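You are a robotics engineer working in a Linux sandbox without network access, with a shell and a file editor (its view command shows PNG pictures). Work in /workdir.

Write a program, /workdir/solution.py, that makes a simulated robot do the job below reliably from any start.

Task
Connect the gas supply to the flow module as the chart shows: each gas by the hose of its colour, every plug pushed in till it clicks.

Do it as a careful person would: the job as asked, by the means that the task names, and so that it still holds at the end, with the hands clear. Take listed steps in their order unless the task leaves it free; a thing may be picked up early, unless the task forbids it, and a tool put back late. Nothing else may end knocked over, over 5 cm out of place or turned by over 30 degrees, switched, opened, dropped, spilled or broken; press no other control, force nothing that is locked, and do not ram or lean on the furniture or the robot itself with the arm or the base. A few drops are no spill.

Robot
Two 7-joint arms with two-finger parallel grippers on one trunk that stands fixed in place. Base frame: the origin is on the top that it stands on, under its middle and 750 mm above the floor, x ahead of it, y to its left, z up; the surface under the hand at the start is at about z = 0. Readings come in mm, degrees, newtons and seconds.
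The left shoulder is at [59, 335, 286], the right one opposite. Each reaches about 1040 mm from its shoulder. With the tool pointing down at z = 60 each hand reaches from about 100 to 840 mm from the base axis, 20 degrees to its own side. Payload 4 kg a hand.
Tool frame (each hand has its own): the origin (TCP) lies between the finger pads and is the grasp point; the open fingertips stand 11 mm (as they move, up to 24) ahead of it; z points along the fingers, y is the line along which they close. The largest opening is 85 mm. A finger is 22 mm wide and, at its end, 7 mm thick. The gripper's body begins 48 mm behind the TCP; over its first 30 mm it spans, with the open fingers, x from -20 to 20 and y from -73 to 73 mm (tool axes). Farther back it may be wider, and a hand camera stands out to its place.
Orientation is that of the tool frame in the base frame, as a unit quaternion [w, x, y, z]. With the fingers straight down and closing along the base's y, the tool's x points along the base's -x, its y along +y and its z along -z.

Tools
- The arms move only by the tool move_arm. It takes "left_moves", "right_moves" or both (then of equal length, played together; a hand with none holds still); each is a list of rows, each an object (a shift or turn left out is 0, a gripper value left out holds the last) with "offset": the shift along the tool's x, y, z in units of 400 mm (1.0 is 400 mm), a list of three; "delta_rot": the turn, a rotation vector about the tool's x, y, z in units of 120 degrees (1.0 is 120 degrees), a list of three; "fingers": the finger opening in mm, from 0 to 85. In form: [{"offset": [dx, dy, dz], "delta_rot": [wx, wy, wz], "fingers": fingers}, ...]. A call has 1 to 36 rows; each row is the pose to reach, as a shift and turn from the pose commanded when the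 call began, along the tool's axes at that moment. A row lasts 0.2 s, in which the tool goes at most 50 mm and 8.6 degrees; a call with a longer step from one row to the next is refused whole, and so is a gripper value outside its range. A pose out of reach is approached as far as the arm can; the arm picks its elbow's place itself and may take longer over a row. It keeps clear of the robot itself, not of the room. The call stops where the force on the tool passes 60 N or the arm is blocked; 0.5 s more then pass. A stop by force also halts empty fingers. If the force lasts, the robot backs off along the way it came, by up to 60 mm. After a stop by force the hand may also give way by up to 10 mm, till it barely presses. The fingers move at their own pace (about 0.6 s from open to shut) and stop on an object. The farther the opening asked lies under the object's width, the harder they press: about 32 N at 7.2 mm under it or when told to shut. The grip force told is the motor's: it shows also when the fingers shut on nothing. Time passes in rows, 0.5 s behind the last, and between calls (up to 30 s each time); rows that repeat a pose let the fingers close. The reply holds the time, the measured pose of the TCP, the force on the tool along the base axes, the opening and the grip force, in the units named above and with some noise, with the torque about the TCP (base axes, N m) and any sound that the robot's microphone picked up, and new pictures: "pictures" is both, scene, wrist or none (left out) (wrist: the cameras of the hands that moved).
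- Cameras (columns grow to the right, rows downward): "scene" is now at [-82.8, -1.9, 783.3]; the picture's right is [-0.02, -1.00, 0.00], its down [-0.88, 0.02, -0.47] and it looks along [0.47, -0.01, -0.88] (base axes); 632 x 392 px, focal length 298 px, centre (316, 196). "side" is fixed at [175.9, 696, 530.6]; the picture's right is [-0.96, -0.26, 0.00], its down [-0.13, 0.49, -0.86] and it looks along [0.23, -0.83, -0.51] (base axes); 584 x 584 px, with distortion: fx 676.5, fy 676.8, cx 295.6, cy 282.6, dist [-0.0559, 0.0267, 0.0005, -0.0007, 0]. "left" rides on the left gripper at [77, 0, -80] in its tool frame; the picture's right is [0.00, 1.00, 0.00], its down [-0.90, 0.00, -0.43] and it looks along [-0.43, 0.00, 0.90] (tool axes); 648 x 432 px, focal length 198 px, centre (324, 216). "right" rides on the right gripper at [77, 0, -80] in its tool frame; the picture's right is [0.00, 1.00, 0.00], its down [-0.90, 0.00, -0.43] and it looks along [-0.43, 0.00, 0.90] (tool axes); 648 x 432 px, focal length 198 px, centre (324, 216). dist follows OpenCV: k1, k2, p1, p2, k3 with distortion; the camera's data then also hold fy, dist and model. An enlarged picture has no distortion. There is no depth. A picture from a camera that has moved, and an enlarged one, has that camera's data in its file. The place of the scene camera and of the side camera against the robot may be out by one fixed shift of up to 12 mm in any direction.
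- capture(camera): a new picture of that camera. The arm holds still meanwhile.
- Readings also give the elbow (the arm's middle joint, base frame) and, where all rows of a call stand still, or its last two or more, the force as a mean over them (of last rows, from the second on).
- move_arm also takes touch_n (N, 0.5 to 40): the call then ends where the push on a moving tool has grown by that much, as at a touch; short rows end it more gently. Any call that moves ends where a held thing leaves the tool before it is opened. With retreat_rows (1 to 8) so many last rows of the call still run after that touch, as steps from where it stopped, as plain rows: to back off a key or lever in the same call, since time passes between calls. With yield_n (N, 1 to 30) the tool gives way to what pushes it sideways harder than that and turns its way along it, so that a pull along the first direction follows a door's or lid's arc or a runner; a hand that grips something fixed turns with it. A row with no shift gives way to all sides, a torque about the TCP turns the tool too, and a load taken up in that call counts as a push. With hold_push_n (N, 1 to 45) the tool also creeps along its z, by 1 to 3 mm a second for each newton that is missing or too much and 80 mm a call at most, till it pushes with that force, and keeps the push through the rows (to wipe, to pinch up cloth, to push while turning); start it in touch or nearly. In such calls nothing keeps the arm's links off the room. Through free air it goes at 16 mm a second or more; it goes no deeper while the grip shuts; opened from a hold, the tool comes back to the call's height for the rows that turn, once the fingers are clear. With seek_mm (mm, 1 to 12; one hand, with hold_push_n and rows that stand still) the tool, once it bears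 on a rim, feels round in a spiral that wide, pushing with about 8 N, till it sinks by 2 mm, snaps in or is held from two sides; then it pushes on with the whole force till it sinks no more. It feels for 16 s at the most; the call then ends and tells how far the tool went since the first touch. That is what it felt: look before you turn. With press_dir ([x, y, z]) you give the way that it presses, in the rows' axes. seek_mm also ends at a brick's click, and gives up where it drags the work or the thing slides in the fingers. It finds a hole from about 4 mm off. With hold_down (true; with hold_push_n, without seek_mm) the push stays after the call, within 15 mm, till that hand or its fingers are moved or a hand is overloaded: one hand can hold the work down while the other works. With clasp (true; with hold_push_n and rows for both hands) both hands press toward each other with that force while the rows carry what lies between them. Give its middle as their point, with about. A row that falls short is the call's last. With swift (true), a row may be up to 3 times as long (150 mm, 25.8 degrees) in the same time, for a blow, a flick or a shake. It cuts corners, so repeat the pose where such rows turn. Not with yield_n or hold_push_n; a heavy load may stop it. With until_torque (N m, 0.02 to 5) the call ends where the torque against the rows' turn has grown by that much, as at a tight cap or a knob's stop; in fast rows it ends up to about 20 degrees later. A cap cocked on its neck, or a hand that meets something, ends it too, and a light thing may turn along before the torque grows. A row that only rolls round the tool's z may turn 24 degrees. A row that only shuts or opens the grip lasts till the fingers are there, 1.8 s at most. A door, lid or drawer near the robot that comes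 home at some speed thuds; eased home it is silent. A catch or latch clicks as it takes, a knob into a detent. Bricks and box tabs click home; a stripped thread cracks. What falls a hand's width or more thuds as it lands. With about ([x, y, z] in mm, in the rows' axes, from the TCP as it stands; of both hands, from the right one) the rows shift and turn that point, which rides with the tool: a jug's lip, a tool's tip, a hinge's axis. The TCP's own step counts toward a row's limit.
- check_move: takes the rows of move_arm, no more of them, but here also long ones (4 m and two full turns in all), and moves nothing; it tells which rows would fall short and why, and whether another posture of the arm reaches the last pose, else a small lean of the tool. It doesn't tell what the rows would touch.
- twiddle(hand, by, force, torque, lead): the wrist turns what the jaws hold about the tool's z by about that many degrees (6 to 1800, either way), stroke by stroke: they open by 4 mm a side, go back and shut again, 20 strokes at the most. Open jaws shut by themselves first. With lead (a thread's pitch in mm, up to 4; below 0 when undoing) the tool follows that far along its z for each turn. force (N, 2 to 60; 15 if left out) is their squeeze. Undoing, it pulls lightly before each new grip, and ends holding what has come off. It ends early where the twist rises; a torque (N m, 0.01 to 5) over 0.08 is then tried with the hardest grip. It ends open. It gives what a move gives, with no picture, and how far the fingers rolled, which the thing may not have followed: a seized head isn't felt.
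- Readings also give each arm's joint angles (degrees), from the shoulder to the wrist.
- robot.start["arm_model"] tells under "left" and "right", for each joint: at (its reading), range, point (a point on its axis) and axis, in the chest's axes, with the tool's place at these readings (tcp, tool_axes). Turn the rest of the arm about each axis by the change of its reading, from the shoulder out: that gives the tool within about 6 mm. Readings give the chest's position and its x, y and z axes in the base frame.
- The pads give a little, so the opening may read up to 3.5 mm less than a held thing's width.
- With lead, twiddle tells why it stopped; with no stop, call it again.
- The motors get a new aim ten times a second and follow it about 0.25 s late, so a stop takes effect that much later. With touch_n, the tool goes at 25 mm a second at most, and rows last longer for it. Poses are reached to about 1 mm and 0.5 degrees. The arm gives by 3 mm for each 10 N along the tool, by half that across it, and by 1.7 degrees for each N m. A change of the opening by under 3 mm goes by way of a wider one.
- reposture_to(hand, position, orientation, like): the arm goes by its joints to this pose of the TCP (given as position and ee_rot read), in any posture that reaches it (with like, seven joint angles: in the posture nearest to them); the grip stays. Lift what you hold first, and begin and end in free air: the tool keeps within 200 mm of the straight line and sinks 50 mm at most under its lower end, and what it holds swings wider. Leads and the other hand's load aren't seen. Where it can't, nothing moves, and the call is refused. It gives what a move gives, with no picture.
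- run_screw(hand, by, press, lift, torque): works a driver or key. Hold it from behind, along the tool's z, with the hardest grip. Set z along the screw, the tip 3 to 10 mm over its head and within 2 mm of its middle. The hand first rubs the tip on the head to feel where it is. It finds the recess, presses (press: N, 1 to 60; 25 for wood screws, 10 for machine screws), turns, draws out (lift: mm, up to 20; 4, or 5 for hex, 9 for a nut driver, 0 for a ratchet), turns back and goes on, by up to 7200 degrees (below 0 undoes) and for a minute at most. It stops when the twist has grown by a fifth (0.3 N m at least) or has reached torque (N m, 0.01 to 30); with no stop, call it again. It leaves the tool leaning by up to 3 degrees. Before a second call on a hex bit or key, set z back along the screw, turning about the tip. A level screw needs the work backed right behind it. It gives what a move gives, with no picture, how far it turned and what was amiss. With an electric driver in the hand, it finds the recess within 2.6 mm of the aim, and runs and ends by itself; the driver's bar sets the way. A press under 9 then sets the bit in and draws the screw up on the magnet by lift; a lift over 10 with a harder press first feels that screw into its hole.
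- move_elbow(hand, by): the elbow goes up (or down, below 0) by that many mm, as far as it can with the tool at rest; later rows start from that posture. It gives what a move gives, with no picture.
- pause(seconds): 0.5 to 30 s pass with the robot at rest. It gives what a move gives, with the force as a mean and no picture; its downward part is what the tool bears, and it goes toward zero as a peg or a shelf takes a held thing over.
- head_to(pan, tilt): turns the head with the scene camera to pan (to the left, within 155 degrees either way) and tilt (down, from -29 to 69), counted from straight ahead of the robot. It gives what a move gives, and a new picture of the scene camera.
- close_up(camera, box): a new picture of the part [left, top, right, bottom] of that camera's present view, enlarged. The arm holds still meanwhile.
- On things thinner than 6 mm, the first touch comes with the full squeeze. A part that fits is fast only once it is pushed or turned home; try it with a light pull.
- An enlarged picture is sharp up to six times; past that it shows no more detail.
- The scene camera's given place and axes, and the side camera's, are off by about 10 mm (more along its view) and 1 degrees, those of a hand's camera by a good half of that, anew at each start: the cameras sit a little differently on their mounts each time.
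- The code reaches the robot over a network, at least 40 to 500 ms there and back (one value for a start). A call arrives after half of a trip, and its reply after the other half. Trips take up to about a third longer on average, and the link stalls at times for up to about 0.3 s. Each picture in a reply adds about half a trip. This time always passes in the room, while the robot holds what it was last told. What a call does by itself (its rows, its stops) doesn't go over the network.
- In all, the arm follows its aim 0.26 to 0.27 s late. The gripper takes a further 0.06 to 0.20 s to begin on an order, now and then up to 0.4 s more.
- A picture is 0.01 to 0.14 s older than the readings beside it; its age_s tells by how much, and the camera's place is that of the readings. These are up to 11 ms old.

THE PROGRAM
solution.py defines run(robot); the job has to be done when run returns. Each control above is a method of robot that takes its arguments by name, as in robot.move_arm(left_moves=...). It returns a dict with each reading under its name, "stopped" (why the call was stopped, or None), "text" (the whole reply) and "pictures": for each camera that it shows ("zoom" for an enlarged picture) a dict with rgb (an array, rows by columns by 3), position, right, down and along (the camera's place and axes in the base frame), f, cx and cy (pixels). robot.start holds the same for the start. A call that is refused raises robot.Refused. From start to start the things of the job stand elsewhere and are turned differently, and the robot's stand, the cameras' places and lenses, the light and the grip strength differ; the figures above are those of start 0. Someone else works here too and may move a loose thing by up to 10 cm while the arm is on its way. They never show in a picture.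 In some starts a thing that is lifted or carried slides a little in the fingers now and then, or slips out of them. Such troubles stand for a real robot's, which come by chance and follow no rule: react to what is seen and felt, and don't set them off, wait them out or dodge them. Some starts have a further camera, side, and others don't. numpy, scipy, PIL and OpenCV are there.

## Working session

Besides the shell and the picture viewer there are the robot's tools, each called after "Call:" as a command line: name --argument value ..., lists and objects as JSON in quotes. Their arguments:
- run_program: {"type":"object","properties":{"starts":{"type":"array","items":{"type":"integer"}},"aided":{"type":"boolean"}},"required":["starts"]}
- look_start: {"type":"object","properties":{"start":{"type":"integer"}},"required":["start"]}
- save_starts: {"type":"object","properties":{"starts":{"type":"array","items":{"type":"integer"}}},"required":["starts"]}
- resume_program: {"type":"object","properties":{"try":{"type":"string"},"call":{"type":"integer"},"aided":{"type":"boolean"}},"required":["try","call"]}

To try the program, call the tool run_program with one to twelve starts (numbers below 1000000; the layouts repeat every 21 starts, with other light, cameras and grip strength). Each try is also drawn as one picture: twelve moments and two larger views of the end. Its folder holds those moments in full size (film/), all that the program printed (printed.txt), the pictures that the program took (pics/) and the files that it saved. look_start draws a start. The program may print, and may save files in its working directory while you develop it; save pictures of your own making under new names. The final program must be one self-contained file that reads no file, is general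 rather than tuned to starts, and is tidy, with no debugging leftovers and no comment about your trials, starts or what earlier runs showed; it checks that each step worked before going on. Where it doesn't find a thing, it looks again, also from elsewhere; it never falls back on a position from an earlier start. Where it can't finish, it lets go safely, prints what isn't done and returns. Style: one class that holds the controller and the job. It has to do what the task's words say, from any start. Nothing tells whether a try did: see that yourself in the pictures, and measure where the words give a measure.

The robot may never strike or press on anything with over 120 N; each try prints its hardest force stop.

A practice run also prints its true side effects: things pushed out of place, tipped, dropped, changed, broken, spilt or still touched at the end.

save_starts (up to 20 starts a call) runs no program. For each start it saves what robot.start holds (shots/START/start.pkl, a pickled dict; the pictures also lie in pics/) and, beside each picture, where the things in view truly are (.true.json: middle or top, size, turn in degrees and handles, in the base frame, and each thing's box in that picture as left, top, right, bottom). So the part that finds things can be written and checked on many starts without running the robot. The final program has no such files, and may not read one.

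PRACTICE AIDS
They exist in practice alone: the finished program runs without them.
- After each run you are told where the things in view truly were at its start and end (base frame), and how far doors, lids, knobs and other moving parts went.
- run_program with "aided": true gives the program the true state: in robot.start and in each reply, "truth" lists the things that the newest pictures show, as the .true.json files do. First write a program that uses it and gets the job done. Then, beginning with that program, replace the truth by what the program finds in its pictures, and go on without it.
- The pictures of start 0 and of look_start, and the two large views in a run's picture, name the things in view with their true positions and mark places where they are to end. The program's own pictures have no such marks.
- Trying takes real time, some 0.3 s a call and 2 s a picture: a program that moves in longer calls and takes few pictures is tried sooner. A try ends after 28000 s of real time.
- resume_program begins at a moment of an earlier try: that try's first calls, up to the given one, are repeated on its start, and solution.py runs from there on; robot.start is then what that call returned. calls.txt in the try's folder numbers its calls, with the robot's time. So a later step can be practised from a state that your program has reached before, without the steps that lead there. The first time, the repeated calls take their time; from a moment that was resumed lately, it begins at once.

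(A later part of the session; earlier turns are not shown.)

View /tmp/a.png

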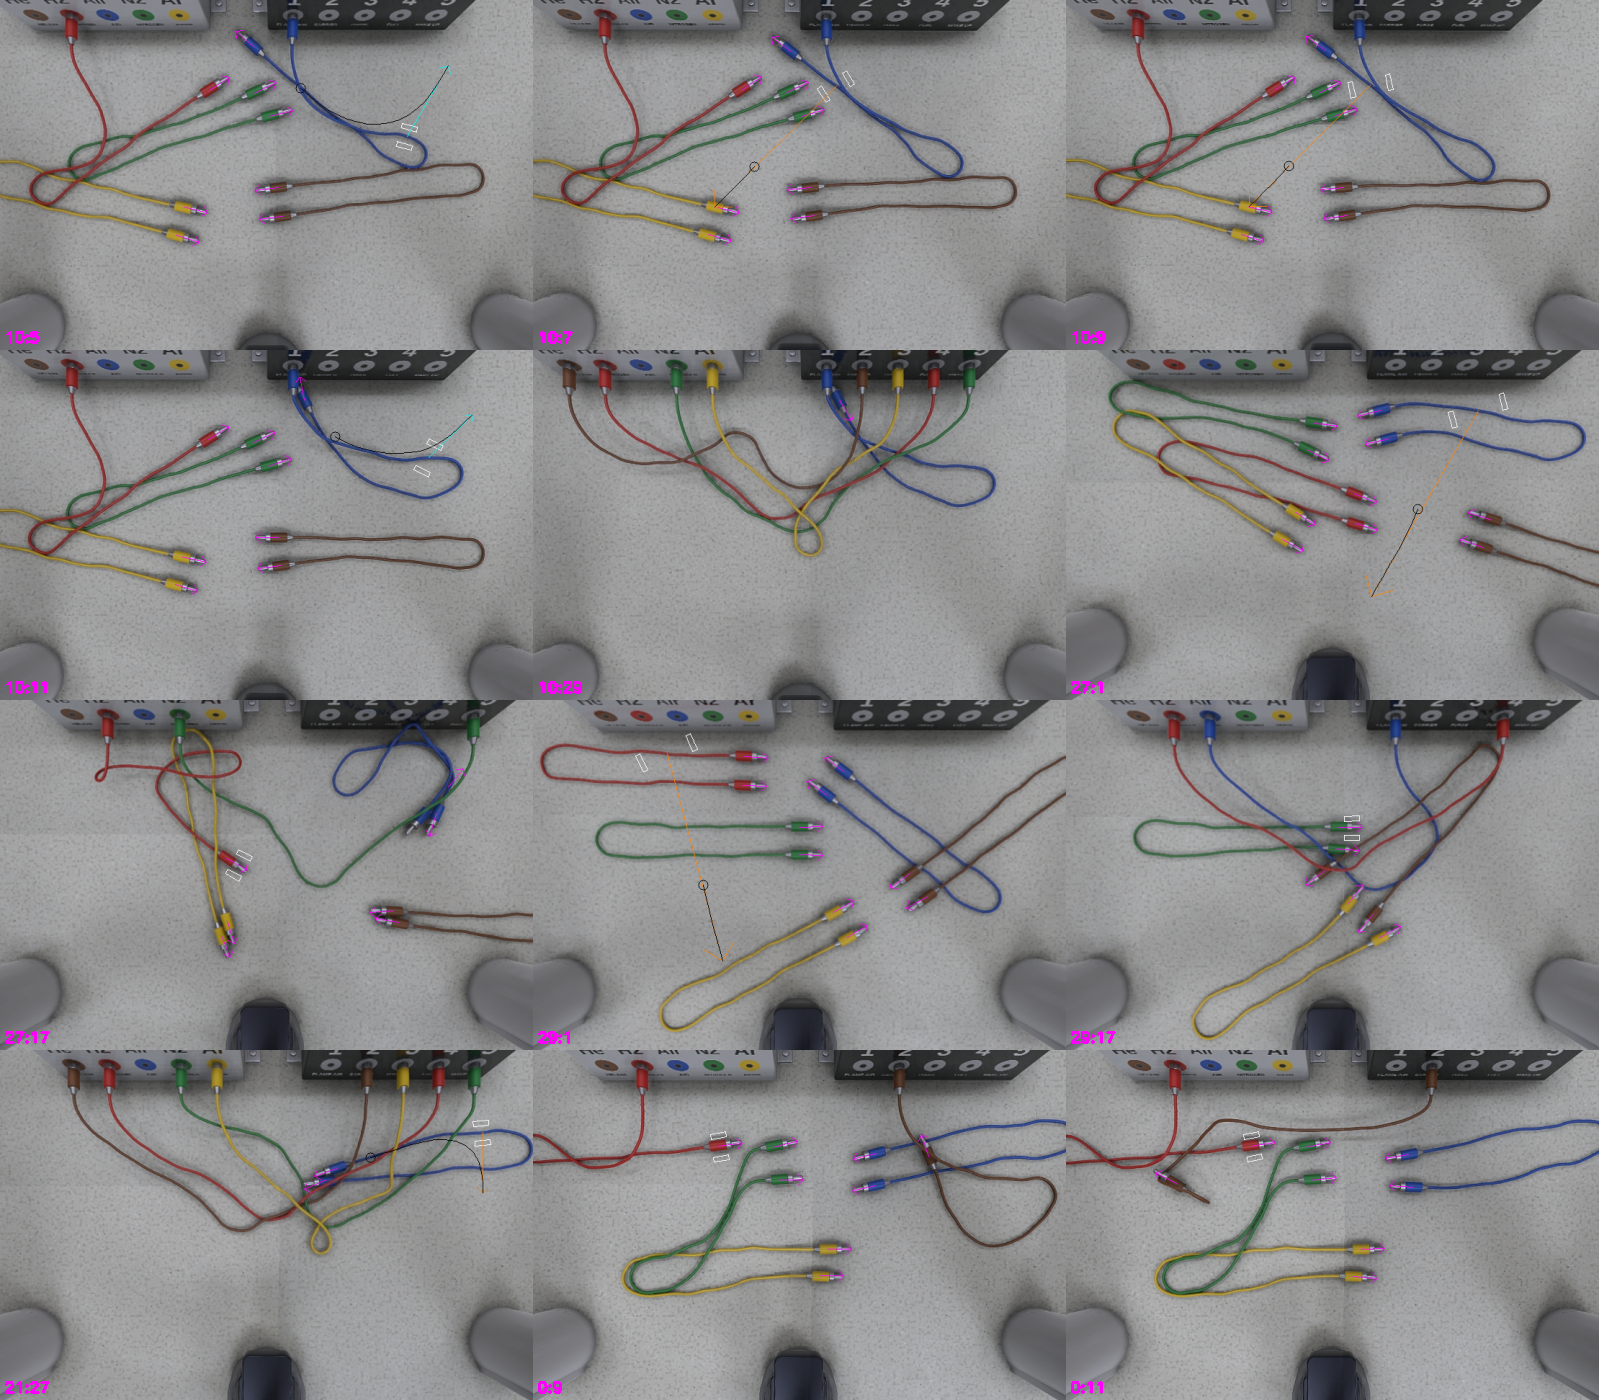

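```bash
cd /workdir/dev; wc -l main.py; cat main.py | sed -n 1,420p
```

```text
1172 main.py
"""Connect the gas supply to the flow module with the coloured hoses, as the chart shows.

Lengths are in mm and angles in degrees, in the robot's base frame. A tool pose is the array
[x, y, z, yaw, tilt, roll]. At zero angles the fingers point down and the hand's camera is on the
robot's side of them; tilt leans the fingertips forward, away from the camera.
"""
from contextlib import suppress
from itertools import takewhile
from types import SimpleNamespace

import cv2
import numpy as np
from scipy import ndimage
from scipy.optimize import least_squares, linear_sum_assignment
from scipy.spatial.transform import Rotation

HANDS = ('left', 'right')
SIDE = {'left': 1, 'right': -1}
PARKED = {'left': np.array([360., 500., 340., 95., -15., 0.]),
          'right': np.array([360., -500., 340., -95., -15., 0.])}
READY = {'left': np.array([270., 120., 330., 50., -5., 0.]),
         'right': np.array([270., -120., 330., -50., -5., 0.])}
SHOULDER = {'left': np.array([60., 332., 286.]), 'right': np.array([60., -332., 286.])}
UPPER_ARM, FOREARM, WRIST_TO_TCP, ELBOW_SWING = 420.8, 314.4, 309.5, 33.
MAST_RADIUS, ARM_BASE_RADIUS = 62., 75.
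FINGERTIP, PAD_HALF_WIDTH = 23.6, 11.
GRIP_TILT, CARRY_HEIGHT, PUSH, HARD_PUSH = 8., 75., 24., 30.
MOST_STEPS = 60

# Places to survey the bench from: distance before the boxes, y, tilt, and how far back the map goes.
VIEWPOINTS = ((160, 0, -5, -20), (200, 130, -20, -130), (200, -130, -20, -130), (120, 60, -5, 0), (120, -60, -5, 0),
              (250, 0, -20, -130))

# Hue and saturation of the five colours, with the bench top taken as neutral.
COLOURS = {'brown': (19, .46), 'red': (0, .63), 'blue': (225, .65), 'green': (135, .5),
           'yellow': (48, .72)}

# The two boxes: a row of five ringed sockets on each front face.
SOCKET_HEIGHT, SOCKET_PITCH, RING_RADIUS = 40., 46., 13.
BOX_HEIGHT, BOX_HALF_WIDTH, CHART_SETBACK = 100., 135., 80.

# A plug, measured along its axis from the middle of its coloured sleeve.
PLUG_RADIUS, SLEEVE_RADIUS, CONE_RADIUS, HOSE_RADIUS = 7., 6.7, 4.55, 2.
SLEEVE_END, HOSE_START, COLLAR_END, PIN_END = 11.4, 19., 18.5, 33.
HOSE_LENGTH = 560.

# The figures 1 to 5 in the chart's type: nine rows of ink, from 0 to 9.
DIGITS = ('014999 899998 538998 018997 018997 029997 039996 039995 049994',
          '069982 598798 795399 452597 002992 029930 299300 899774 999995',
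          '169983 698799 563299 004996 004994 341598 992598 997895 389950',
          '007997 019997 059796 087695 394695 791794 998998 666997 000892',
          '499998 598665 596430 699996 463498 331498 993597 997895 389960')


def tool_axes(pose):
    """The tool's axes (as columns) for one pose or a stack of them."""
    angles = np.asarray(pose, float)[..., 3:] * [1, -1, 1]
    return Rotation.from_euler('ZYX', angles, degrees=True).as_matrix() * [-1, 1, -1]


def heading(yaw):
    """The level unit vector(s) that point along a yaw angle."""
    yaw = np.radians(yaw)
    return np.stack([np.cos(yaw), np.sin(yaw), np.zeros_like(yaw)], -1)


def bearing(vectors):
    return np.degrees(np.arctan2(vectors[..., 1], vectors[..., 0]))


def wrap(angle):
    return (angle + 180) % 360 - 180


def grid(*axes):
    """All combinations of the given values, one to a row."""
    return np.stack(np.meshgrid(*axes, indexing='ij'), -1).reshape(-1, len(axes)).astype(float)


def project(view, points):
    local = (np.asarray(points, float) - view.eye) @ view.axes
    return view.centre + view.f * local[..., :2] / np.maximum(local[..., 2:], 1e-3)


def lookup(image, pixels, outside=0.):
    """Interpolated values of an image at any array of pixel places."""
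    flat = np.clip(pixels.reshape(-1, 2) - .5, -1e4, 1e4).astype(np.float32)
    count = len(flat)
    padded = np.resize(flat, (count // 512 + 1, 512, 2))
    values = cv2.remap(image, padded, None, cv2.INTER_LINEAR, borderValue=(outside,) * 4)
    return values.reshape((-1,) + image.shape[2:])[:count].reshape(pixels.shape[:-1] + image.shape[2:])


def sample(view, image, points, outside=0.):
    return lookup(image, project(view, points), outside)


def remounted(view, fix):
    """The view with its camera shifted by fix[:3] and turned by fix[3:], in the camera's axes."""
    moved = SimpleNamespace(**vars(view))
    moved.eye = view.eye + view.axes @ fix[:3]
    moved.axes = view.axes @ Rotation.from_rotvec(fix[3:], degrees=True).as_matrix()
    return moved


def tints(image):
    """How much (0 to 1) each pixel of a white-balanced image shows of each of the colours."""
    hue, saturation, value = cv2.split(cv2.cvtColor(image.astype(np.float32), cv2.COLOR_RGB2HSV))
    off = np.stack([np.abs(wrap(hue - h)) for h, _ in COLOURS.values()])
    nearest = off.argmin(0)
    clear = np.clip((saturation * value - .03) / .04, 0, 1) * (off.min(0) < 30)
    return {colour: (np.clip((saturation / full - .3) / .4, 0, 1) * clear * (nearest == k)).astype(np.float32)
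            for k, (colour, (_, full)) in enumerate(COLOURS.items())}


def socket_row(box):
    """The five sockets, from left to right, of a box given as [x, y, z, yaw] of the middle one."""
    return box[:3] + np.outer(2 - np.arange(5), SOCKET_PITCH * heading(box[3] + 90))


def find_boxes(view):
    """Both rows of ringed sockets in one view, as [supply, flow module]; None if they don't show."""
    xs, ys = np.arange(300., 640., 2.), np.arange(-520., 520., 2.)
    centres = grid(xs, ys, [SOCKET_HEIGHT])
    turn = np.linspace(0, 2 * np.pi, 12, endpoint=False)
    spokes = np.stack([0 * turn, np.cos(turn), np.sin(turn)], -1)
    image = np.log(view.image + 12)
    ring, around = (sample(view, image, centres[:, None] + radius * spokes) for radius in (9, 16.5))
    step = ring - around
    mean_step = step.mean(1, keepdims=True)
    size = np.linalg.norm(mean_step, axis=2)
    weakest = np.sort((step * mean_step).sum(2) / (size + 1e-6), 1)[:, 1]
    mottle = np.linalg.norm(ring - ring.mean(1, keepdims=True), axis=2).mean(1)
    hole = (ring.mean(1) - sample(view, image, centres)).max(1)
    score = np.clip(np.minimum(weakest - mottle, 2 * hole), 0, .6).reshape(len(xs), len(ys))
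    score = ndimage.maximum_filter(score, (2, 3)).astype(np.float32)
    rows = grid(xs, ys, [SOCKET_HEIGHT], np.arange(-24., 25., 2.))
    rows = rows[np.repeat(score.ravel() > .1, 25)]
    if not len(rows):
        return None
    places = rows[:, None, :2] + (2 - np.arange(5))[:, None] * SOCKET_PITCH * heading(rows[:, None, 3] + 90)[..., :2]
    each = lookup(score, ((places - [xs[0], ys[0]]) / 2 + .5)[..., ::-1])
    merit = each.mean(1) + np.sort(each, 1)[:, 1] - 1e-3 * np.abs(rows[:, 3])
    boxes = []
    for _ in range(2):
        best = merit.argmax()
        if merit[best] < .3:
            return None
        boxes.append(rows[best])
        merit[np.linalg.norm(rows[:, :2] - rows[best, :2], axis=1) < 5 * SOCKET_PITCH] = 0
    return np.array(sorted(boxes, key=lambda box: -np.ptp(ring_colours(view, box), axis=1).mean()))


def ring_colours(view, box):
    """The colours of a box's five rings, each as a share of the ring's brightness."""
    spokes = grid([0], [-6.5, 6.5], [-6.5, 6.5])
    colours = np.median(sample(view, view.image, socket_row(box)[:, None] + spokes), 1)
    return colours / (colours.max(1, keepdims=True) + 1)


def ring_pixel(view, centre, yaw):
    """The exact pixel of a ring's middle, from its outer edge; None unless the whole ring shows."""
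    turn = np.linspace(0, 2 * np.pi, 48, endpoint=False)
    across, up = heading(yaw + 90), np.array([0, 0, 1.])
    spokes = np.outer(np.cos(turn), across) + np.outer(np.sin(turn), up)
    terms = np.stack([np.cos(turn), np.sin(turn), turn * 0 + 1, np.cos(2 * turn), np.sin(2 * turn)], 1)
    for span in (6, 4, 2):
        radii = RING_RADIUS + np.arange(-span, span, .1)
        profiles = sample(view, view.image, centre + spokes[:, None] * radii[:, None], np.nan)
        if np.isnan(profiles).any():
            return None
        slopes = np.linalg.norm(ndimage.gaussian_filter1d(profiles, 4, 1, order=1, mode='nearest'), axis=2)
        edge = radii[slopes.argmax(1)]
        weights = np.ones(len(turn))
        for _ in range(8):
            fit = np.linalg.lstsq(terms * weights[:, None], edge * weights, rcond=None)[0]
            misfit = edge - terms @ fit
            weights = 1 / np.hypot(1, misfit / .3)
        centre = centre + fit[0] * across + fit[1] * up
    whole = (np.abs(misfit) < .5).mean() > .9 and abs(fit[2] - RING_RADIUS) < .9
    return project(view, centre) if whole else None


def adjust(views, boxes):
    """The camera's mounting error and the boxes' places that agree best with the rings in the views."""
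    guess = np.concatenate([np.zeros(6), boxes.ravel()])

    def sockets(values):
        return np.concatenate([socket_row(box) for box in values[6:].reshape(2, 4)])

    def misfit(values, sightings):
        places = sockets(values)
        errors = [(project(remounted(view, values[:6]), places[found]) - pixels).ravel() * 200 / view.f
                  for view, found, pixels in sightings]
        leash = np.concatenate([values[:3] / 8, values[3:6], values[[8, 12]] - SOCKET_HEIGHT])
        return np.concatenate(errors + [.1 * leash])

    for _ in range(3):
        sightings = []
        for view in views:
            seen = remounted(view, guess[:6])
            pixels = [ring_pixel(seen, place, guess[9 + 4 * (k // 5)]) for k, place in enumerate(sockets(guess))]
            found = [k for k, pixel in enumerate(pixels) if pixel is not None]
            if found:
                sightings.append((view, found, np.array([pixels[k] for k in found])))
        if not sightings:
            break
        fit = least_squares(misfit, guess, args=(sightings,), loss='soft_l1', f_scale=.3)
        guess = fit.x
    enough = sum(len(found) > 1 for _, found, _ in sightings) >= 4
    return guess[:6], guess[6:].reshape(2, 4), np.sqrt(np.mean(fit.fun ** 2)) if enough else np.inf


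def chart_bars(view):
    """The pixel boxes (left, top, width, height) of the chart's coloured bars; None unless all show."""
    image = cv2.GaussianBlur(view.image, (0, 0), 1)
    bars = {}
    for colour, tint in tints(image / np.median(image, (0, 1))).items():
        solid = cv2.morphologyEx((tint > .5).astype(np.uint8), cv2.MORPH_OPEN, np.ones((3, 3)))
        blobs = [blob for blob in cv2.connectedComponentsWithStats(solid)[2][1:]
                 if 2.5 < blob[2] / blob[3] < 8 and blob[4] > .4 * blob[2] * blob[3]]
        if not blobs:
            return None
        bars[colour] = max(blobs, key=lambda blob: blob[4])[:4]
    boxes = np.array(list(bars.values()))
    stacked = max(np.ptp(boxes[:, 0]), np.ptp(boxes[:, 2])) < .4 * np.median(boxes[:, 2])
    return bars if stacked else None


def digit_beside(view, bar):
    """The dark figure right of a chart bar, as a 9 by 6 picture of its ink."""
    left, top, width, height = bar
    middle = top + height // 2
    patch = view.image[max(middle - width // 4, 0):middle + width // 4, left + width + 2:left + width * 7 // 5].mean(2)
    if patch.size < 50:
        return None
    ink = np.clip((np.percentile(patch, 80) - patch) / (np.percentile(patch, 80) - patch.min() + 1), 0, 1)
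    blobs = cv2.connectedComponentsWithStats((ink > .5).astype(np.uint8))[2][1:]
    if not len(blobs):
        return None
    x, y, w, h, _ = max(blobs, key=lambda blob: blob[3])
    return cv2.resize(ink[y:y + h, x:x + w], (6, 9), interpolation=cv2.INTER_AREA)


def chart_numbers(view):
    """The flow module's inlet number for each colour as the chart gives it; None if it can't be read."""
    bars = chart_bars(view)
    figures = [digit_beside(view, bar) for bar in (bars or {}).values()]
    if not figures or any(figure is None for figure in figures):
        return None
    shapes = [[int(ink) for ink in digit.replace(' ', '')] for digit in DIGITS]
    likeness = np.corrcoef([figure.ravel() for figure in figures], shapes)[:5, 5:]
    rows, numbers = linear_sum_assignment(-likeness)
    if likeness[rows, numbers].min() < .6:
        return None
    return {colour: int(number) + 1 for colour, number in zip(bars, numbers)}


def top_view(views, low, high, scale):
    """Views from one place merged into a map of the bench between two corners, scale mm to the pixel."""
    eye = views[0].eye
    xs, ys = (np.arange(high[k] - scale / 2, low[k], -scale) for k in (0, 1))
    points = grid(xs, ys, [PLUG_RADIUS]).reshape(len(xs), len(ys), 3)
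    image = np.full(points.shape, np.nan, np.float32)
    for view in views:
        part = sample(view, view.image, points, np.nan)
        white = np.nanmedian(part[::3, ::3], (0, 1))
        image = np.where(np.isnan(image), part / white, image)
    image = np.nan_to_num(image, nan=1.)
    light = np.log(image.mean(2) + .1)
    fine = light - cv2.GaussianBlur(light, (0, 0), 3 / scale)
    top = SimpleNamespace(image=image, white=white, eye=eye, scale=scale, points=points,
                          axes=np.array([[0., -1, 0], [-1, 0, 0], [0, 0, -1]]),
                          f=(eye[2] - PLUG_RADIUS) / scale, centre=(np.array(high) - eye[:2])[::-1] / scale,
                          tint=tints(cv2.GaussianBlur(image, (0, 0), .6)),
                          glint=np.clip(cv2.GaussianBlur(np.abs(fine), (0, 0), 1.2 / scale) / .2, 0, 1))
    top.coloured = sum(top.tint.values())
    return top


def on_top(along, across, radius):
    """Points (along, across, up) on the upper side of a round part of the plug."""
    points = grid(along, across, [0])
    points[:, 2] = np.sqrt(np.maximum(radius ** 2 - points[:, 1] ** 2, 0))
    return points


def plug_likeness(top, colour, poses):
    """How well a level plug of this colour matches the map at each pose [x, y, z, yaw]."""
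    ahead, beside = heading(poses[:, 3])[:, None], heading(poses[:, 3] + 90)[:, None]

    def values(image, part):
        points = poses[:, None, :3] + part[:, :1] * ahead + part[:, 1:2] * beside + part[:, 2:] * [0, 0, 1]
        return sample(top, image, points)

    tint = top.tint[colour]
    sleeve = on_top(np.linspace(-10, 10, 7), np.linspace(-5.8, 5.8, 5), PLUG_RADIUS)
    front = np.concatenate([on_top([13.5, 17], [-4.5, 0, 4.5], PLUG_RADIUS), on_top([23, 27, 31], [0], 3.5)])
    back = np.concatenate([on_top([-14, -17], [0], 4), grid([-14.5], [-5.5, 5.5], [0])])
    own = values(tint, sleeve).mean(1)
    hidden = values(top.coloured, sleeve).mean(1) - own
    hose = values(tint, grid([-22, -25, -28], [-2.5, 0, 2.5], [0])).reshape(-1, 3, 3).max(2).mean(1)
    shine = values(top.glint, front) * (1 - values(top.coloured, front))
    return (own + .4 * hidden + .3 * hose + .4 * shine.mean(1)
            - .6 * values(tint, grid(np.linspace(-10, 10, 5), [-9.5, 9.5], [0])).mean(1)
            - .6 * values(tint, front).mean(1) - .3 * values(tint, back).mean(1))


def fit_plug(top, colour, place):
    """The plug of this colour that best explains the map near a place, with its sleeve's middle as centre."""
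    poses = grid([-5, 0, 5], [-5, 0, 5], [0], np.arange(0, 360, 15)) + [*place, 0]
    likeness = plug_likeness(top, colour, poses)
    first = poses[likeness.argmax()]
    turned = np.abs(wrap(poses[:, 3] - first[3])) > 90
    fits = []
    for pose in (first, poses[turned][likeness[turned].argmax()]):
        for shift, turn in ((2, 6), (1, 3), (.4, 1.2)):
            steps = np.arange(-2, 3)
            near = pose + grid(shift * steps, shift * steps, [0], turn * steps)
            values = plug_likeness(top, colour, near)
            pose = near[values.argmax()]
        fits.append((values.max(), pose))
    (score, pose), (other, _) = sorted(fits, key=lambda fit: -fit[0])
    return SimpleNamespace(colour=colour, centre=pose[:3], yaw=wrap(pose[3]), score=score, margin=score - other)


def find_plugs(top, colour, ignored):
    """The plugs of one colour on the map, best match first, but for any that show at the ignored places."""
    mass, surround = (cv2.GaussianBlur(top.tint[colour], (0, 0), size / top.scale) for size in (4.5, 14))
    peaks = (mass == ndimage.maximum_filter(mass, int(12 / top.scale))) & (mass > .38) & (mass - surround > .2)
    plugs = []
    for place in top.points[peaks][np.argsort((surround - mass)[peaks])][:8]:
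        known = [plug.centre for plug in plugs] + list(ignored)
        if any(np.linalg.norm(project(top, place) - project(top, other)) * top.scale < 13 for other in known):
            continue
        plug = fit_plug(top, colour, place)
        if plug.score > 1.05 and all(np.linalg.norm(plug.centre - other.centre) > 12 for other in plugs):
            plugs.append(plug)
    return sorted(plugs, key=lambda plug: -plug.score)


def trace_hose(top, plug, steps=60):
    """Points [x, y, z, yaw] every 5 mm along a plug's hose, from the plug on, as far as it shows."""
    tint = cv2.GaussianBlur(top.tint[plug.colour], (0, 0), 1.2 / top.scale)
    evidence = np.maximum(tint, .4 * top.coloured)
    start = plug.centre - HOSE_START * heading(plug.yaw)
    paths, merit = np.array([[[*start, plug.yaw + 180]]]), np.zeros(1)
    bends = np.arange(-27., 28., 4.5)
    for k in range(steps):
        ends = np.repeat(paths[:, -1], len(bends), 0)
        ends[:, 3] += np.tile(bends, len(paths))
        ends[:, :3] += 5 * heading(ends[:, 3])
        ends[:, 2] = max(HOSE_RADIUS, start[2] * (1 - k / 18))
        gain = np.repeat(merit, len(bends)) + sample(top, evidence, ends[:, :3]) - np.tile(bends / 45, len(paths)) ** 2
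        order = np.argsort(-gain)
        distinct = np.unique(np.round(ends[order] / [1.5, 1.5, 1, 9]), axis=0, return_index=True)[1]
        keep = order[np.sort(distinct)[:40]]
        paths, merit = np.concatenate([paths[keep // len(bends)], ends[keep, None]], 1), gain[keep]
    hose = paths[0]
    lost = [k for image, span in ((evidence, 3), (tint, 8))
            for k in np.flatnonzero(np.convolve(sample(top, image, hose[:, :3]), np.ones(span) / span, 'valid') < .2)]
    return hose[:max(min(lost, default=len(hose)), 1)]


def stand_in(colour, centre, yaw):
    """A plug that is supposed at a place, and not seen there."""
    return SimpleNamespace(colour=colour, centre=centre, yaw=yaw, score=0.)


def far_end(top, plugs):
    """A stand-in for the plug at the far end of the longest hose that leads off from any of these; None if none does."""
    hose = max((trace_hose(top, plug, int(HOSE_LENGTH / 5)) for plug in plugs), key=len)
    return stand_in(plugs[0].colour, hose[-1, :3] + HOSE_START * heading(hose[-1, 3]), hose[-1, 3]) if len(hose) > 8 else None


def strokes(top, lines):
    """A map with ones along these lines, each given by its points and its half width."""
    drawn = np.zeros_like(top.coloured)
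    for points, radius in lines:
        cv2.polylines(drawn, [project(top, points).astype(np.int32)], False, 1, int(2 * radius / top.scale))
    return drawn


def surroundings(top, plug, hose, others):
    """Three maps in one: the plug with its hose, whatever else lies about, and the other plugs alone."""
    def axis(of, *lengths):
        return of.centre + np.outer(lengths, heading(of.yaw))

    def outline(of):
        return [(axis(of, -6, COLLAR_END - 5), PLUG_RADIUS), (axis(of, 2 - HOSE_START, PIN_END - 3), 3.5)]

    lead = np.vstack([plug.centre, hose[:, :3]])
    own = np.maximum(strokes(top, outline(plug)), .5 * strokes(top, [(lead, HOSE_RADIUS)]))
    own_colour = strokes(top, [(axis(plug, -8, 8), PLUG_RADIUS + 2.5), (lead, HOSE_RADIUS + 2.5)])
    other_end = strokes(top, [(trace_hose(top, other, 42)[:, :3], HOSE_RADIUS) for other in others
                              if other.colour == plug.colour])
    bodies = strokes(top, [line for other in others for line in outline(other)])
    clutter = np.maximum.reduce([top.coloured - top.tint[plug.colour], top.coloured * (1 - own_colour), bodies, other_end])
    disc = cv2.getStructuringElement(cv2.MORPH_ELLIPSE, (int(9 / top.scale),) * 2)
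    return np.dstack([own, clutter, np.maximum(bodies, cv2.morphologyEx(clutter, cv2.MORPH_OPEN, disc))])


def room_round(top, clutter):
    """A map of the distance to the nearest clutter."""
    return np.minimum(cv2.distanceTransform((clutter < .5).astype(np.uint8), cv2.DIST_L2, 3) * top.scale, 100)


def socket_gap(top, colour, socket, yaw):
    """How far the plug of this colour stands out from being home in a socket; None if it isn't in it."""
    gaps = np.arange(-3, 14, .2)
    centres = socket - (COLLAR_END + gaps)[:, None] * heading(yaw)
    axes = np.stack([heading(yaw), heading(yaw + 90), [0, 0, 1]])

    def tint(along, across, radius=PLUG_RADIUS):
        return sample(top, top.tint[colour], centres[:, None] + on_top(along, across, radius) @ axes).mean(1)

    across = [-3, -1.5, 0, 1.5, 3]
    sleeve = tint(np.linspace(-9, 9, 7), [-4.5, -2, 0, 2, 4.5])
    front = tint(SLEEVE_END - np.array([.4, 1, 2]), across) - tint(SLEEVE_END + np.array([.4, 1, 2]), across)
    back = tint([.4 - SLEEVE_END, 1 - SLEEVE_END], across) - tint([-13, -14.5, -16], [-2, 0, 2], 4)
```

```bash
cd /workdir/dev; cat main.py | sed -n 420,820p
```

```text
    back = tint([.4 - SLEEVE_END, 1 - SLEEVE_END], across) - tint([-13, -14.5, -16], [-2, 0, 2], 4)
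    match = sleeve + front + .5 * back
    best = match.argmax()
    return gaps[best] if sleeve[best] > .6 and match[best] > 1 else None


def sleeve_edges(margin):
    """Points (along, across, up) just inside and just outside those edges of the sleeve that show from behind."""
    def arc(along, radius, angles):
        points = grid(along, np.radians(angles))
        return np.stack([points[:, 0], radius * np.sin(points[:, 1]), radius * np.cos(points[:, 1])], 1)

    upper, lower = np.linspace(-60, 60, 11), [-132, -122, -112, -102, -95, 95, 102, 112, 122, 132]
    return [np.concatenate([arc([SLEEVE_END + 1.5 * out], SLEEVE_RADIUS, upper), arc([-SLEEVE_END], CONE_RADIUS - out, upper),
                            arc([-SLEEVE_END], SLEEVE_RADIUS + out, lower)]) for out in (-margin, margin)]


def fit_hold(view, colour, expected):
    """How a plug sits in the fingers, from a white-balanced view in the tool's frame; None if not properly.

    A hold is [x, y, z, tilt]: the sleeve's middle in the tool's frame, and the tilt that sets the plug level.
    """
    tint = tints(cv2.GaussianBlur(view.image, (0, 0), 1.5))

    def seen(image, holds, part):
        tilt = np.radians(holds[:, 3])
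        sin, cos, zero = np.sin(tilt), np.cos(tilt), 0 * tilt
        axes = np.array([[-cos, zero, sin], [zero, zero + 1, zero], [-sin, zero, -cos]]).transpose(2, 0, 1)
        return sample(view, image, holds[:, None, :3] + part @ axes).mean(1)

    body = on_top(np.linspace(-9, 9, 7), [-4, 0, 4], PLUG_RADIUS)
    sight = np.append(expected[:3] - view.eye, 0) / np.linalg.norm(expected[:3] - view.eye)
    moves = np.array([sight, [0, 1, 0, 0], [sight[2], 0, -sight[0], 0], [0, 0, 0, 1]])
    near = np.arange(-3, 4)
    hold = expected
    for margin, steps in ((.9, ([-3, 0, 3], [-2, -1, 0, 1, 2], np.arange(-9, 9, .6), np.arange(-24, 25, 3))),
                          (.5, (near, .25 * near, .25 * near, near)), (.25, (.4 * near, .08 * near, .08 * near, .4 * near))):
        holds = hold + grid(*steps) @ moves
        inside, outside = (seen(tint[colour], holds, part) for part in sleeve_edges(margin))
        match = inside - outside + .5 * seen(tint[colour], holds, body)
        best = (match - .008 * (holds[:, 2] - expected[2]) ** 2 - .002 * np.abs(holds[:, 3] - expected[3])).argmax()
        hold = holds[best]
    foreign = seen(sum(tint.values()) - tint[colour], hold[None], on_top(np.arange(-10, 18), [-3, 3], PLUG_RADIUS))
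    return hold if match[best] > .75 and foreign[0] < .2 else None


def carrying(hold, centre, yaw):
    """The tool pose that puts a held plug level, with its sleeve's middle at a point."""
    pose = np.array([0, 0, 0, yaw, hold[3], 0.])
    pose[:3] = centre - tool_axes(pose) @ hold[:3]
    return pose


def touching(places, yaws, tilts):
    """Tool poses with the fingertips on the bench, either side of things that lie at these places."""
    tilt = np.radians(tilts)
    height = FINGERTIP * np.cos(tilt) + PAD_HALF_WIDTH * np.abs(np.sin(tilt))
    level = places[:, :2] - ((height - PLUG_RADIUS) * np.tan(tilt))[:, None] * heading(yaws)[:, :2]
    return np.column_stack([level, height, yaws, tilts, 0 * tilts])


def raised(pose, height):
    return pose + [0, 0, height, 0, 0, 0]


def gripper_outline(poses, openings):
    """Points on the outside of the fingers, the gripper's body, the wrist and the camera, for each pose."""
    sections = [(11, 7, 24), (11, 13, 14), (13, 15, 0), (14, 17, -13), (14, 31, -27), (18, 42, -48), (20, 52, -70)]
    fingers = np.concatenate([grid([-x, x], [-y, 0, y], [z]) for x, y, z in sections])
    wrist = [47 * heading(yaw) - [0, 0, back] for yaw in range(0, 360, 45) for back in (85, 160, 260)]
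    points = np.concatenate([fingers, wrist, grid([45, 75, 105], [-30, 30], [-110, -68])])
    spread = np.zeros_like(points)
    spread[:len(fingers), 1] = np.sign(fingers[:, 1]) / 2
    local = points + np.reshape(openings, (-1, 1, 1)) * spread
    return poses[:, None, :3] + local @ tool_axes(poses).transpose(0, 2, 1)


def postures(hand, poses):
    """The joint angles that reach each pose with the elbow swung outward, well clear of the head."""
    axes = tool_axes(poses)
    line = poses[:, :3] - WRIST_TO_TCP * axes[:, :, 2] - SHOULDER[hand]
    span = np.linalg.norm(line, axis=1)
    lift = np.arccos(np.clip((UPPER_ARM ** 2 + span ** 2 - FOREARM ** 2) / (2 * UPPER_ARM * span), -1, 1))
    bend = np.arccos(np.clip((span ** 2 - UPPER_ARM ** 2 - FOREARM ** 2) / (2 * UPPER_ARM * FOREARM), -1, 1))
    swing = np.full(len(poses), -SIDE[hand] * np.radians(ELBOW_SWING))
    upper = (Rotation.from_euler('ZYZ', np.column_stack([np.arctan2(line[:, 1], line[:, 0]), np.arccos(line[:, 2] / span), swing]))
             * Rotation.from_rotvec(np.outer(-lift, [0, 1, 0])))
    wrist = (upper * Rotation.from_rotvec(np.outer(bend, [0, 1, 0]))).inv() * Rotation.from_matrix(axes * [-1, -1, 1])
    joints = np.column_stack([upper.as_euler('ZYZ'), bend, wrist.as_euler('ZYZ')])
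    return np.degrees(joints) * [-SIDE[hand], 1, SIDE[hand], 1, SIDE[hand], 1, SIDE[hand]]


def within_wrist_range(hand, poses):
    """The poses with their yaw counted as this arm's wrist can take it, and the degrees that its joints have to spare."""
    joints = postures(hand, poses)
    usual = SIDE[hand] * (80 - joints[:, 6])
    poses = poses.copy()
    poses[:, 3] = usual + wrap(poses[:, 3] - usual)
    return poses, np.minimum.reduce([170 - np.abs(joints[:, 6]), 6 * (145 - joints[:, 3]), 3 * (joints[:, 3] - 20)])


def sleeve_grips(plug):
    """Ways to take a plug by its sleeve, each with a cost for its awkwardness.

    A grip's run leads from the sleeve to where the open fingers come down; from there they plough in.
    """
    shift, skew, tilt, gape, run = grid([0, -3.5, -7], np.arange(-50, 51, 10), [GRIP_TILT, 18], [20, 25],
                                        [0, 18, 30, 42, -18, -30, -42]).T
    places = plug.centre + np.outer(shift, heading(plug.yaw))
    costs = ((skew / 36) ** 2 - shift / 12 + (tilt - GRIP_TILT) / 16 + (25 - gape) / 20
             + (run != 0) * (.4 + np.abs(run) / 90 + np.abs(skew) / 40) + (run < 0) * tilt / 30)
    return SimpleNamespace(pinch=False, place=places, pose=touching(places, plug.yaw + skew, tilt), cost=costs,
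                           opening=gape + .48 * np.abs(skew), run=np.outer(run, heading(plug.yaw)))


def hose_grips(drags):
    """Ways to pinch a hose for each of these drags, each with a cost for its awkwardness."""
    index, skew, flip, tilt, gape = grid(range(len(drags)), np.arange(-56, 57, 14), [0, 180], [0, 8, 16], [13, 20]).T
    drags = np.array(drags)[index.astype(int)]
    starts = np.array([drag.start for drag in drags])
    costs = 2 + np.array([drag.cost for drag in drags]) + (skew / 50) ** 2 + tilt / 24 + (20 - gape) / 20
    openings = (gape + 2 * PAD_HALF_WIDTH * np.abs(np.sin(np.radians(skew)))) / np.cos(np.radians(skew))
    return SimpleNamespace(pinch=True, place=starts[:, :3], pose=touching(starts, starts[:, 3] + skew + flip, tilt),
                           cost=costs, opening=openings, run=0 * starts[:, :3], drag=drags)


def trailed(chain, ends):
    """Where the links of a chain lie when its first one has been pulled straight to each of these ends."""
    links = np.linalg.norm(np.diff(chain, axis=0), axis=1)
    chains = np.tile(chain[:, None], (1, len(ends), 1))
    for share in np.linspace(.1, 1, 10):
        chains[0] = chain[0] + share * (ends - chain[0])
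        for k, link in enumerate(links):
            span = chains[k + 1] - chains[k]
            chains[k + 1] = chains[k] + span * link / np.maximum(np.linalg.norm(span, axis=1, keepdims=True), link)
    return chains


def crowding(top, maps, grips):
    """For each grip, a cost for what lies under and between the fingers where they come down, and in their way."""
    def seen(along, shares, outward=(0,), part=1.):
        along, share, out = grid(along, shares, outward).T
        across = share * grips.opening[:, None] + np.sign(share) * out
        points = ((grips.place + part * grips.run)[:, None] + along[:, None] * heading(grips.pose[:, None, 3])
                  + across[..., None] * heading(grips.pose[:, None, 3] + 90))
        return np.moveaxis(sample(top, maps, points), 2, 0)

    pad = np.linspace(-12, 12, 9)
    first, midway, last = (seen(pad, [-.5, .5], [0, 2.5, 5, 7.5], part) for part in (1, .5, 0))
    between, gripped = (seen(pad, np.linspace(-.42, .42, 8), part=part) for part in (1, 0))
    through = np.minimum(*(seen(end * np.array([13, 17, 21]), np.linspace(-.55, .55, 15))[1].max(1) for end in (-1, 1)))
    landing = 2 * first[1].max(1) + 4 * first[1].mean(1) + 10 * between[1].mean(1) + 3 * through
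    ploughed = 3 * last[1].mean(1) + 3 * gripped[1].mean(1)
    on_own = np.hstack([first[0], midway[0], last[0]]).max(1)
    on_others = np.hstack([first[2], midway[2], last[2], between[2], gripped[2], .3 * seen(pad, [-.5, .5], [10, 13])[2]]).max(1)
    return landing + ploughed + 3.5 * on_own + 4 * on_others


def shifted(poses, shifts):
    return poses + np.concatenate([shifts, 0 * shifts], -1)


class HoseJob:
    """The controller of both arms and the job that they do."""

    def __init__(self, robot):
        self.robot = robot
        self.reading = robot.start
        self.aim = {hand: self.measured(hand, 0.) for hand in HANDS}
        self.hand = None
        self.lens = {}
        for hand in HANDS:
            view, axes = self.as_view(robot.start['pictures'][hand]), tool_axes(self.aim[hand])
            view.eye, view.axes = (view.eye - self.aim[hand][:3]) @ axes, axes.T @ view.axes
            self.lens[hand] = view
        self.fix = {hand: np.zeros(6) for hand in HANDS}
        self.pad_offset = dict.fromkeys(HANDS, 0.)
        self.boxes_seen_by = {}
        self.white = np.ones(3)
        self.gas = {}
        self.seated = set()
        self.pressed = set()
        self.heard_pop = False
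        self.tried = {colour: [] for colour in COLOURS}

    # ---- Motion

    def measured(self, hand, near_yaw):
        """The hand's pose as last read, its yaw counted from the nearest full turn."""
        w, x, y, z = self.reading[hand + '_ee_rot']
        axes = Rotation.from_quat([x, y, z, w]).as_matrix()
        yaw, pitch, roll = Rotation.from_matrix(axes * [-1, 1, -1]).as_euler('ZYX', degrees=True)
        return np.array([*self.reading[hand + '_position'], near_yaw + wrap(yaw - near_yaw), -pitch, roll])

    def rows(self, hand, path):
        """A list of poses as rows of move_arm."""
        start = self.aim[hand]
        axes = tool_axes(start)
        return [{'offset': ((pose[:3] - start[:3]) @ axes / 400).tolist(),
                 'delta_rot': (Rotation.from_matrix(axes.T @ tool_axes(pose)).as_rotvec(degrees=True) / 120).tolist()}
                for pose in path]

    def path(self, hand, goals, step, turn=8.):
        """Poses from the hand's aim through the goals, at most step mm and turn degrees apart."""
        path = [self.aim[hand]]
        for goal in goals:
            start, change = path[-1], goal - path[-1]
            count = int(max(np.linalg.norm(change[:3]) / step, np.linalg.norm(change[3:]) / turn)) + 1
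            path += [start + change * k / count for k in range(1, count + 1)]
        return path[1:]

    def play(self, paths, fingers=None, rest=2, **options):
        """Run the hands' paths together and let them settle. True if nothing stopped them."""
        count = max(map(len, paths.values())) + rest
        paths = {hand: path + path[-1:] * (count - len(path)) for hand, path in paths.items()}
        for first in range(0, count, 36):
            moves = {hand + '_moves': self.rows(hand, path[first:first + 36]) for hand, path in paths.items()}
            if fingers is not None:
                moves[self.hand + '_moves'][0]['fingers'] = fingers
            self.reading = self.robot.move_arm(**moves, **options)
            self.heard_pop |= 'pop' in str(self.reading.get('heard'))
            for hand, path in paths.items():
                self.aim[hand] = path[first:first + 36][-1]
            if self.reading['stopped']:
                break
        arrived = not self.reading['stopped']
        for hand in paths:
            at = self.measured(hand, self.aim[hand][3])
            arrived &= np.abs(at - paths[hand][-1]).max() < 6
            self.aim[hand] = at
        return arrived

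    def move(self, *goals, step=45., **options):
        """Move the working hand through the goals."""
        return self.play({self.hand: self.path(self.hand, goals, step)}, **options)

    def bring(self, hand, pose, fingers):
        """Make this the working hand and take it to a pose in free air, elbow outward. The other hand parks."""
        if hand != self.hand:
            goals = {hand: READY[hand], self.hand: PARKED.get(self.hand)}
            self.play({each: self.path(each, [goal], 45.) for each, goal in goals.items() if each}, rest=0)
            self.hand = hand
        above = raised(pose, max(170 - pose[2], 0))
        x, y, z, w = Rotation.from_matrix(tool_axes(above)).as_quat()
        with suppress(self.robot.Refused):
            self.reading = self.robot.reposture_to(hand=hand, position=above[:3].tolist(), orientation=[w, x, y, z],
                                                   like=postures(hand, above[None])[0].tolist())
            self.aim[hand] = self.measured(hand, pose[3])
        return self.move(pose, fingers=fingers, rest=3)

    def park_both(self):
        paths = {}
        for hand, pose in self.aim.items():
            back = np.array([min(pose[0], PARKED[hand][0]), pose[1], max(pose[2], 250), pose[3] + 25 * SIDE[hand], 0, 0])
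            paths[hand] = self.path(hand, [back, PARKED[hand]] if abs(pose[1]) < 400 else [PARKED[hand]], 45.)
        self.play(paths)
        self.hand = None

    def in_reach(self, *goals):
        rows = self.rows(self.hand, self.path(self.hand, goals, 120., 30.))
        return 'every row is in reach' in self.robot.check_move(**{self.hand + '_moves': rows})['text']

    def ease(self, *goals, force=5, fingers=None):
        """Move slowly through the goals, but stop at a touch. True if there was none."""
        return self.move(*goals, step=5., rest=1, touch_n=force, fingers=fingers)

    def grip(self):
        """Shut the fingers, and give the width of what is between them."""
        self.reading = self.robot.move_arm(**{self.hand + '_moves': [{'fingers': 0}]})
        return self.width

    @property
    def width(self):
        return self.reading[self.hand + '_grip_width']

    def let_go(self, opening=26):
        """Open the fingers and draw them back, clear of what they held."""
        pose = self.aim[self.hand]
        self.move(pose, fingers=max(opening, self.width), rest=1)
        away = shifted(pose, -30 * tool_axes(pose)[:, 2])
        self.move(away, raised(away, max(120 - away[2], 10)), step=30., rest=1)

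    def rise_free(self):
        """Rise slowly with open fingers. If a connected hose has caught on them, give it slack and shake it off."""
        for twist in (0, 40, -40, 70, -70):
            pose = self.aim[self.hand]
            if np.linalg.norm(self.reading[self.hand + '_ft_force']) < 5:
                if not self.seated or self.ease(raised(pose, 140), fingers=85) or not self.reading['stopped']:
                    return
            slack = np.array([self.boxes[:, 0].min() - 150, pose[1] / 2, 120, np.clip(pose[3], -60, 60), 0, 0])
            low = slack + [0, 0, -55, twist, 0, 0]
            self.move(slack, low, fingers=85, step=20.)
            self.move(raised(low, 55), step=20., fingers=40 if twist else 85)

    def clearance(self, poses, openings):
        """How far the hand stays, at each pose, from the boxes, the chart, the seated plugs and the robot."""
        points = gripper_outline(poses, openings)
        level, height = points[..., :2], points[..., 2]
        gaps = [np.linalg.norm(level, axis=2) - MAST_RADIUS]
        gaps += [np.linalg.norm(level - base[:2], axis=2) - ARM_BASE_RADIUS for base in SHOULDER.values()]
        for index, box in enumerate(self.boxes):
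            before, aside = (box[:3] - points) @ heading(box[3]), (points - box[:3]) @ heading(box[3] + 90)
            gaps += [np.maximum.reduce([before, height - BOX_HEIGHT - 4, np.abs(aside) - 250]), before + CHART_SETBACK]
            gaps += [np.maximum.reduce([before - 55, np.abs(aside - (2 - k) * SOCKET_PITCH) - 12, height - box[2] - 10])
                     for k in range(5) if (index, k) in self.seated]
        return np.min(gaps, (0, 2))

    # ---- Pictures

    @staticmethod
    def as_view(picture):
        return SimpleNamespace(image=picture['rgb'].astype(np.float32), eye=np.array(picture['position'], float),
                               axes=np.stack([picture['right'], picture['down'], picture['along']], 1),
                               f=picture['f'], centre=np.array([picture['cx'], picture['cy']]))

    def zoom(self, camera, whole, pixels):
        """An enlarged view of that part of the camera's whole view which holds these pixels."""
        size = np.array(whole.image.shape[1::-1])
        pixels = np.clip(pixels, 0, size)
        half = np.maximum(np.ptp(pixels, axis=0) / size, 1 / 6).max() * size / 2
        middle = np.clip((pixels.min(0) + pixels.max(0)) / 2, half, size - half)
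        box = [int(round(edge)) for edge in (*(middle - half), *(middle + half))]
        return self.as_view(self.robot.close_up(camera=camera, box=box)['pictures']['zoom'])

    def raw_look(self, points):
        """The working hand's enlarged view of these points, with the camera where it is said to be."""
        pose, whole = self.aim[self.hand], SimpleNamespace(**vars(self.lens[self.hand]))
        whole.eye, whole.axes = pose[:3] + tool_axes(pose) @ whole.eye, tool_axes(pose) @ whole.axes
        return self.zoom(self.hand, whole, project(remounted(whole, self.fix[self.hand]), points))

    def look(self, points):
        return remounted(self.raw_look(points), self.fix[self.hand])

    # ---- The sockets

    @property
    def boxes(self):
        return self.boxes_seen_by[self.hand]

    def calibrate(self, hand):
        """Find the sockets with this hand's camera, and from several views its true mounting too."""
        for x, y, z, tilt in ((330, 0, 200, 28), (300, 30, 240, 32), (360, -30, 260, 20), (250, 0, 200, 28)):
            self.bring(hand, np.array([x, y, z, 0., tilt, 0.]), 85)
            wide = self.raw_look(grid([x + 60, x + 200], [y - 380, y + 380], [SOCKET_HEIGHT]))
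            boxes = find_boxes(wide)
            if boxes is not None:
                break
        else:
            return False
        views = [wide]
        order = (0, 1) if hand == 'right' else (1, 0)
        for index, turn in zip(np.repeat(order, 2), (0, 40, -40, 0) if hand == 'right' else (0, -40, 40, 0)):
            box = boxes[index]
            stand = box[:3] - 50 * heading(box[3]) - 30 * heading(box[3] + turn) + [0, 0, 100]
            self.move(np.array([*stand, box[3] + turn, 12., 0.]), rest=3)
            views.append(self.raw_look((socket_row(box)[:, None] + grid([0], [-24, 24], [-24, 24])).reshape(-1, 3)))
        self.fix[hand], self.boxes_seen_by[hand], error = adjust(views, boxes)
        return error < .3

    def socket(self, socket):
        """The place and the yaw of a socket, which is named by its box and its count from the left."""
        box = self.boxes[socket[0]]
        return socket_row(box)[socket[1]], box[3]

    def from_boxes(self, points):
        """How far points on the bench lie before the boxes, or beside them."""
        return np.minimum(*(np.maximum((box[:3] - points) @ heading(box[3]),
                                       np.abs((box[:3] - points) @ heading(box[3] + 90)) - BOX_HALF_WIDTH)
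                            for box in self.boxes))

    def off_work_area(self, points):
        """How far points lie outside that part of the bench where both hands can work freely."""
        bases = [190 - np.linalg.norm(points[..., :2] - base[:2], axis=-1) for base in SHOULDER.values()]
        edges = [45 - self.from_boxes(points), 110 - points[..., 0], np.abs(points[..., 1]) - 340]
        return np.clip(np.maximum.reduce(bases + edges), 0, None)

    def read_chart(self):
        """The flow module's inlet number for each colour, or None."""
        for pan, tilt, far in ((0, 42, 640), (0, 36, 700), (10, 45, 640), (-10, 45, 640), (0, 30, 900)):
            whole = self.as_view(self.robot.head_to(pan=pan, tilt=tilt)['pictures']['scene'])
            numbers = chart_numbers(self.zoom('scene', whole, project(whole, grid([480, far], [-300, 300], [90, 440]))))
            if numbers:
                return numbers
        return None

    def assign_gases(self, numbers):
        """Give each outlet the colour of its ring, and each inlet the colour that the chart gives its number."""
        supply = self.boxes[0]
        self.move(np.array([*(supply[:3] - 90 * heading(supply[3]) + [0, 0, 110]), supply[3], 12., 0.]), rest=3)
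        view = self.look((socket_row(supply)[:, None] + grid([0], [-24, 24], [-24, 24])).reshape(-1, 3))
        face = sample(view, view.image, socket_row(supply)[:4] - SOCKET_PITCH / 2 * heading(supply[3] + 90))
        view.image = view.image / np.median(face, 0) * 128
        shown = np.array([tint[0] for tint in tints(ring_colours(view, supply)[None]).values()])
        colours, outlets = linear_sum_assignment(-shown)
        for colour, outlet in zip(COLOURS, outlets):
            self.gas[0, int(outlet)] = self.gas[1, numbers[colour] - 1] = colour
        return shown[colours, outlets].min() > .3

    # ---- The bench

    def survey(self, distance, y, tilt, rear):
```

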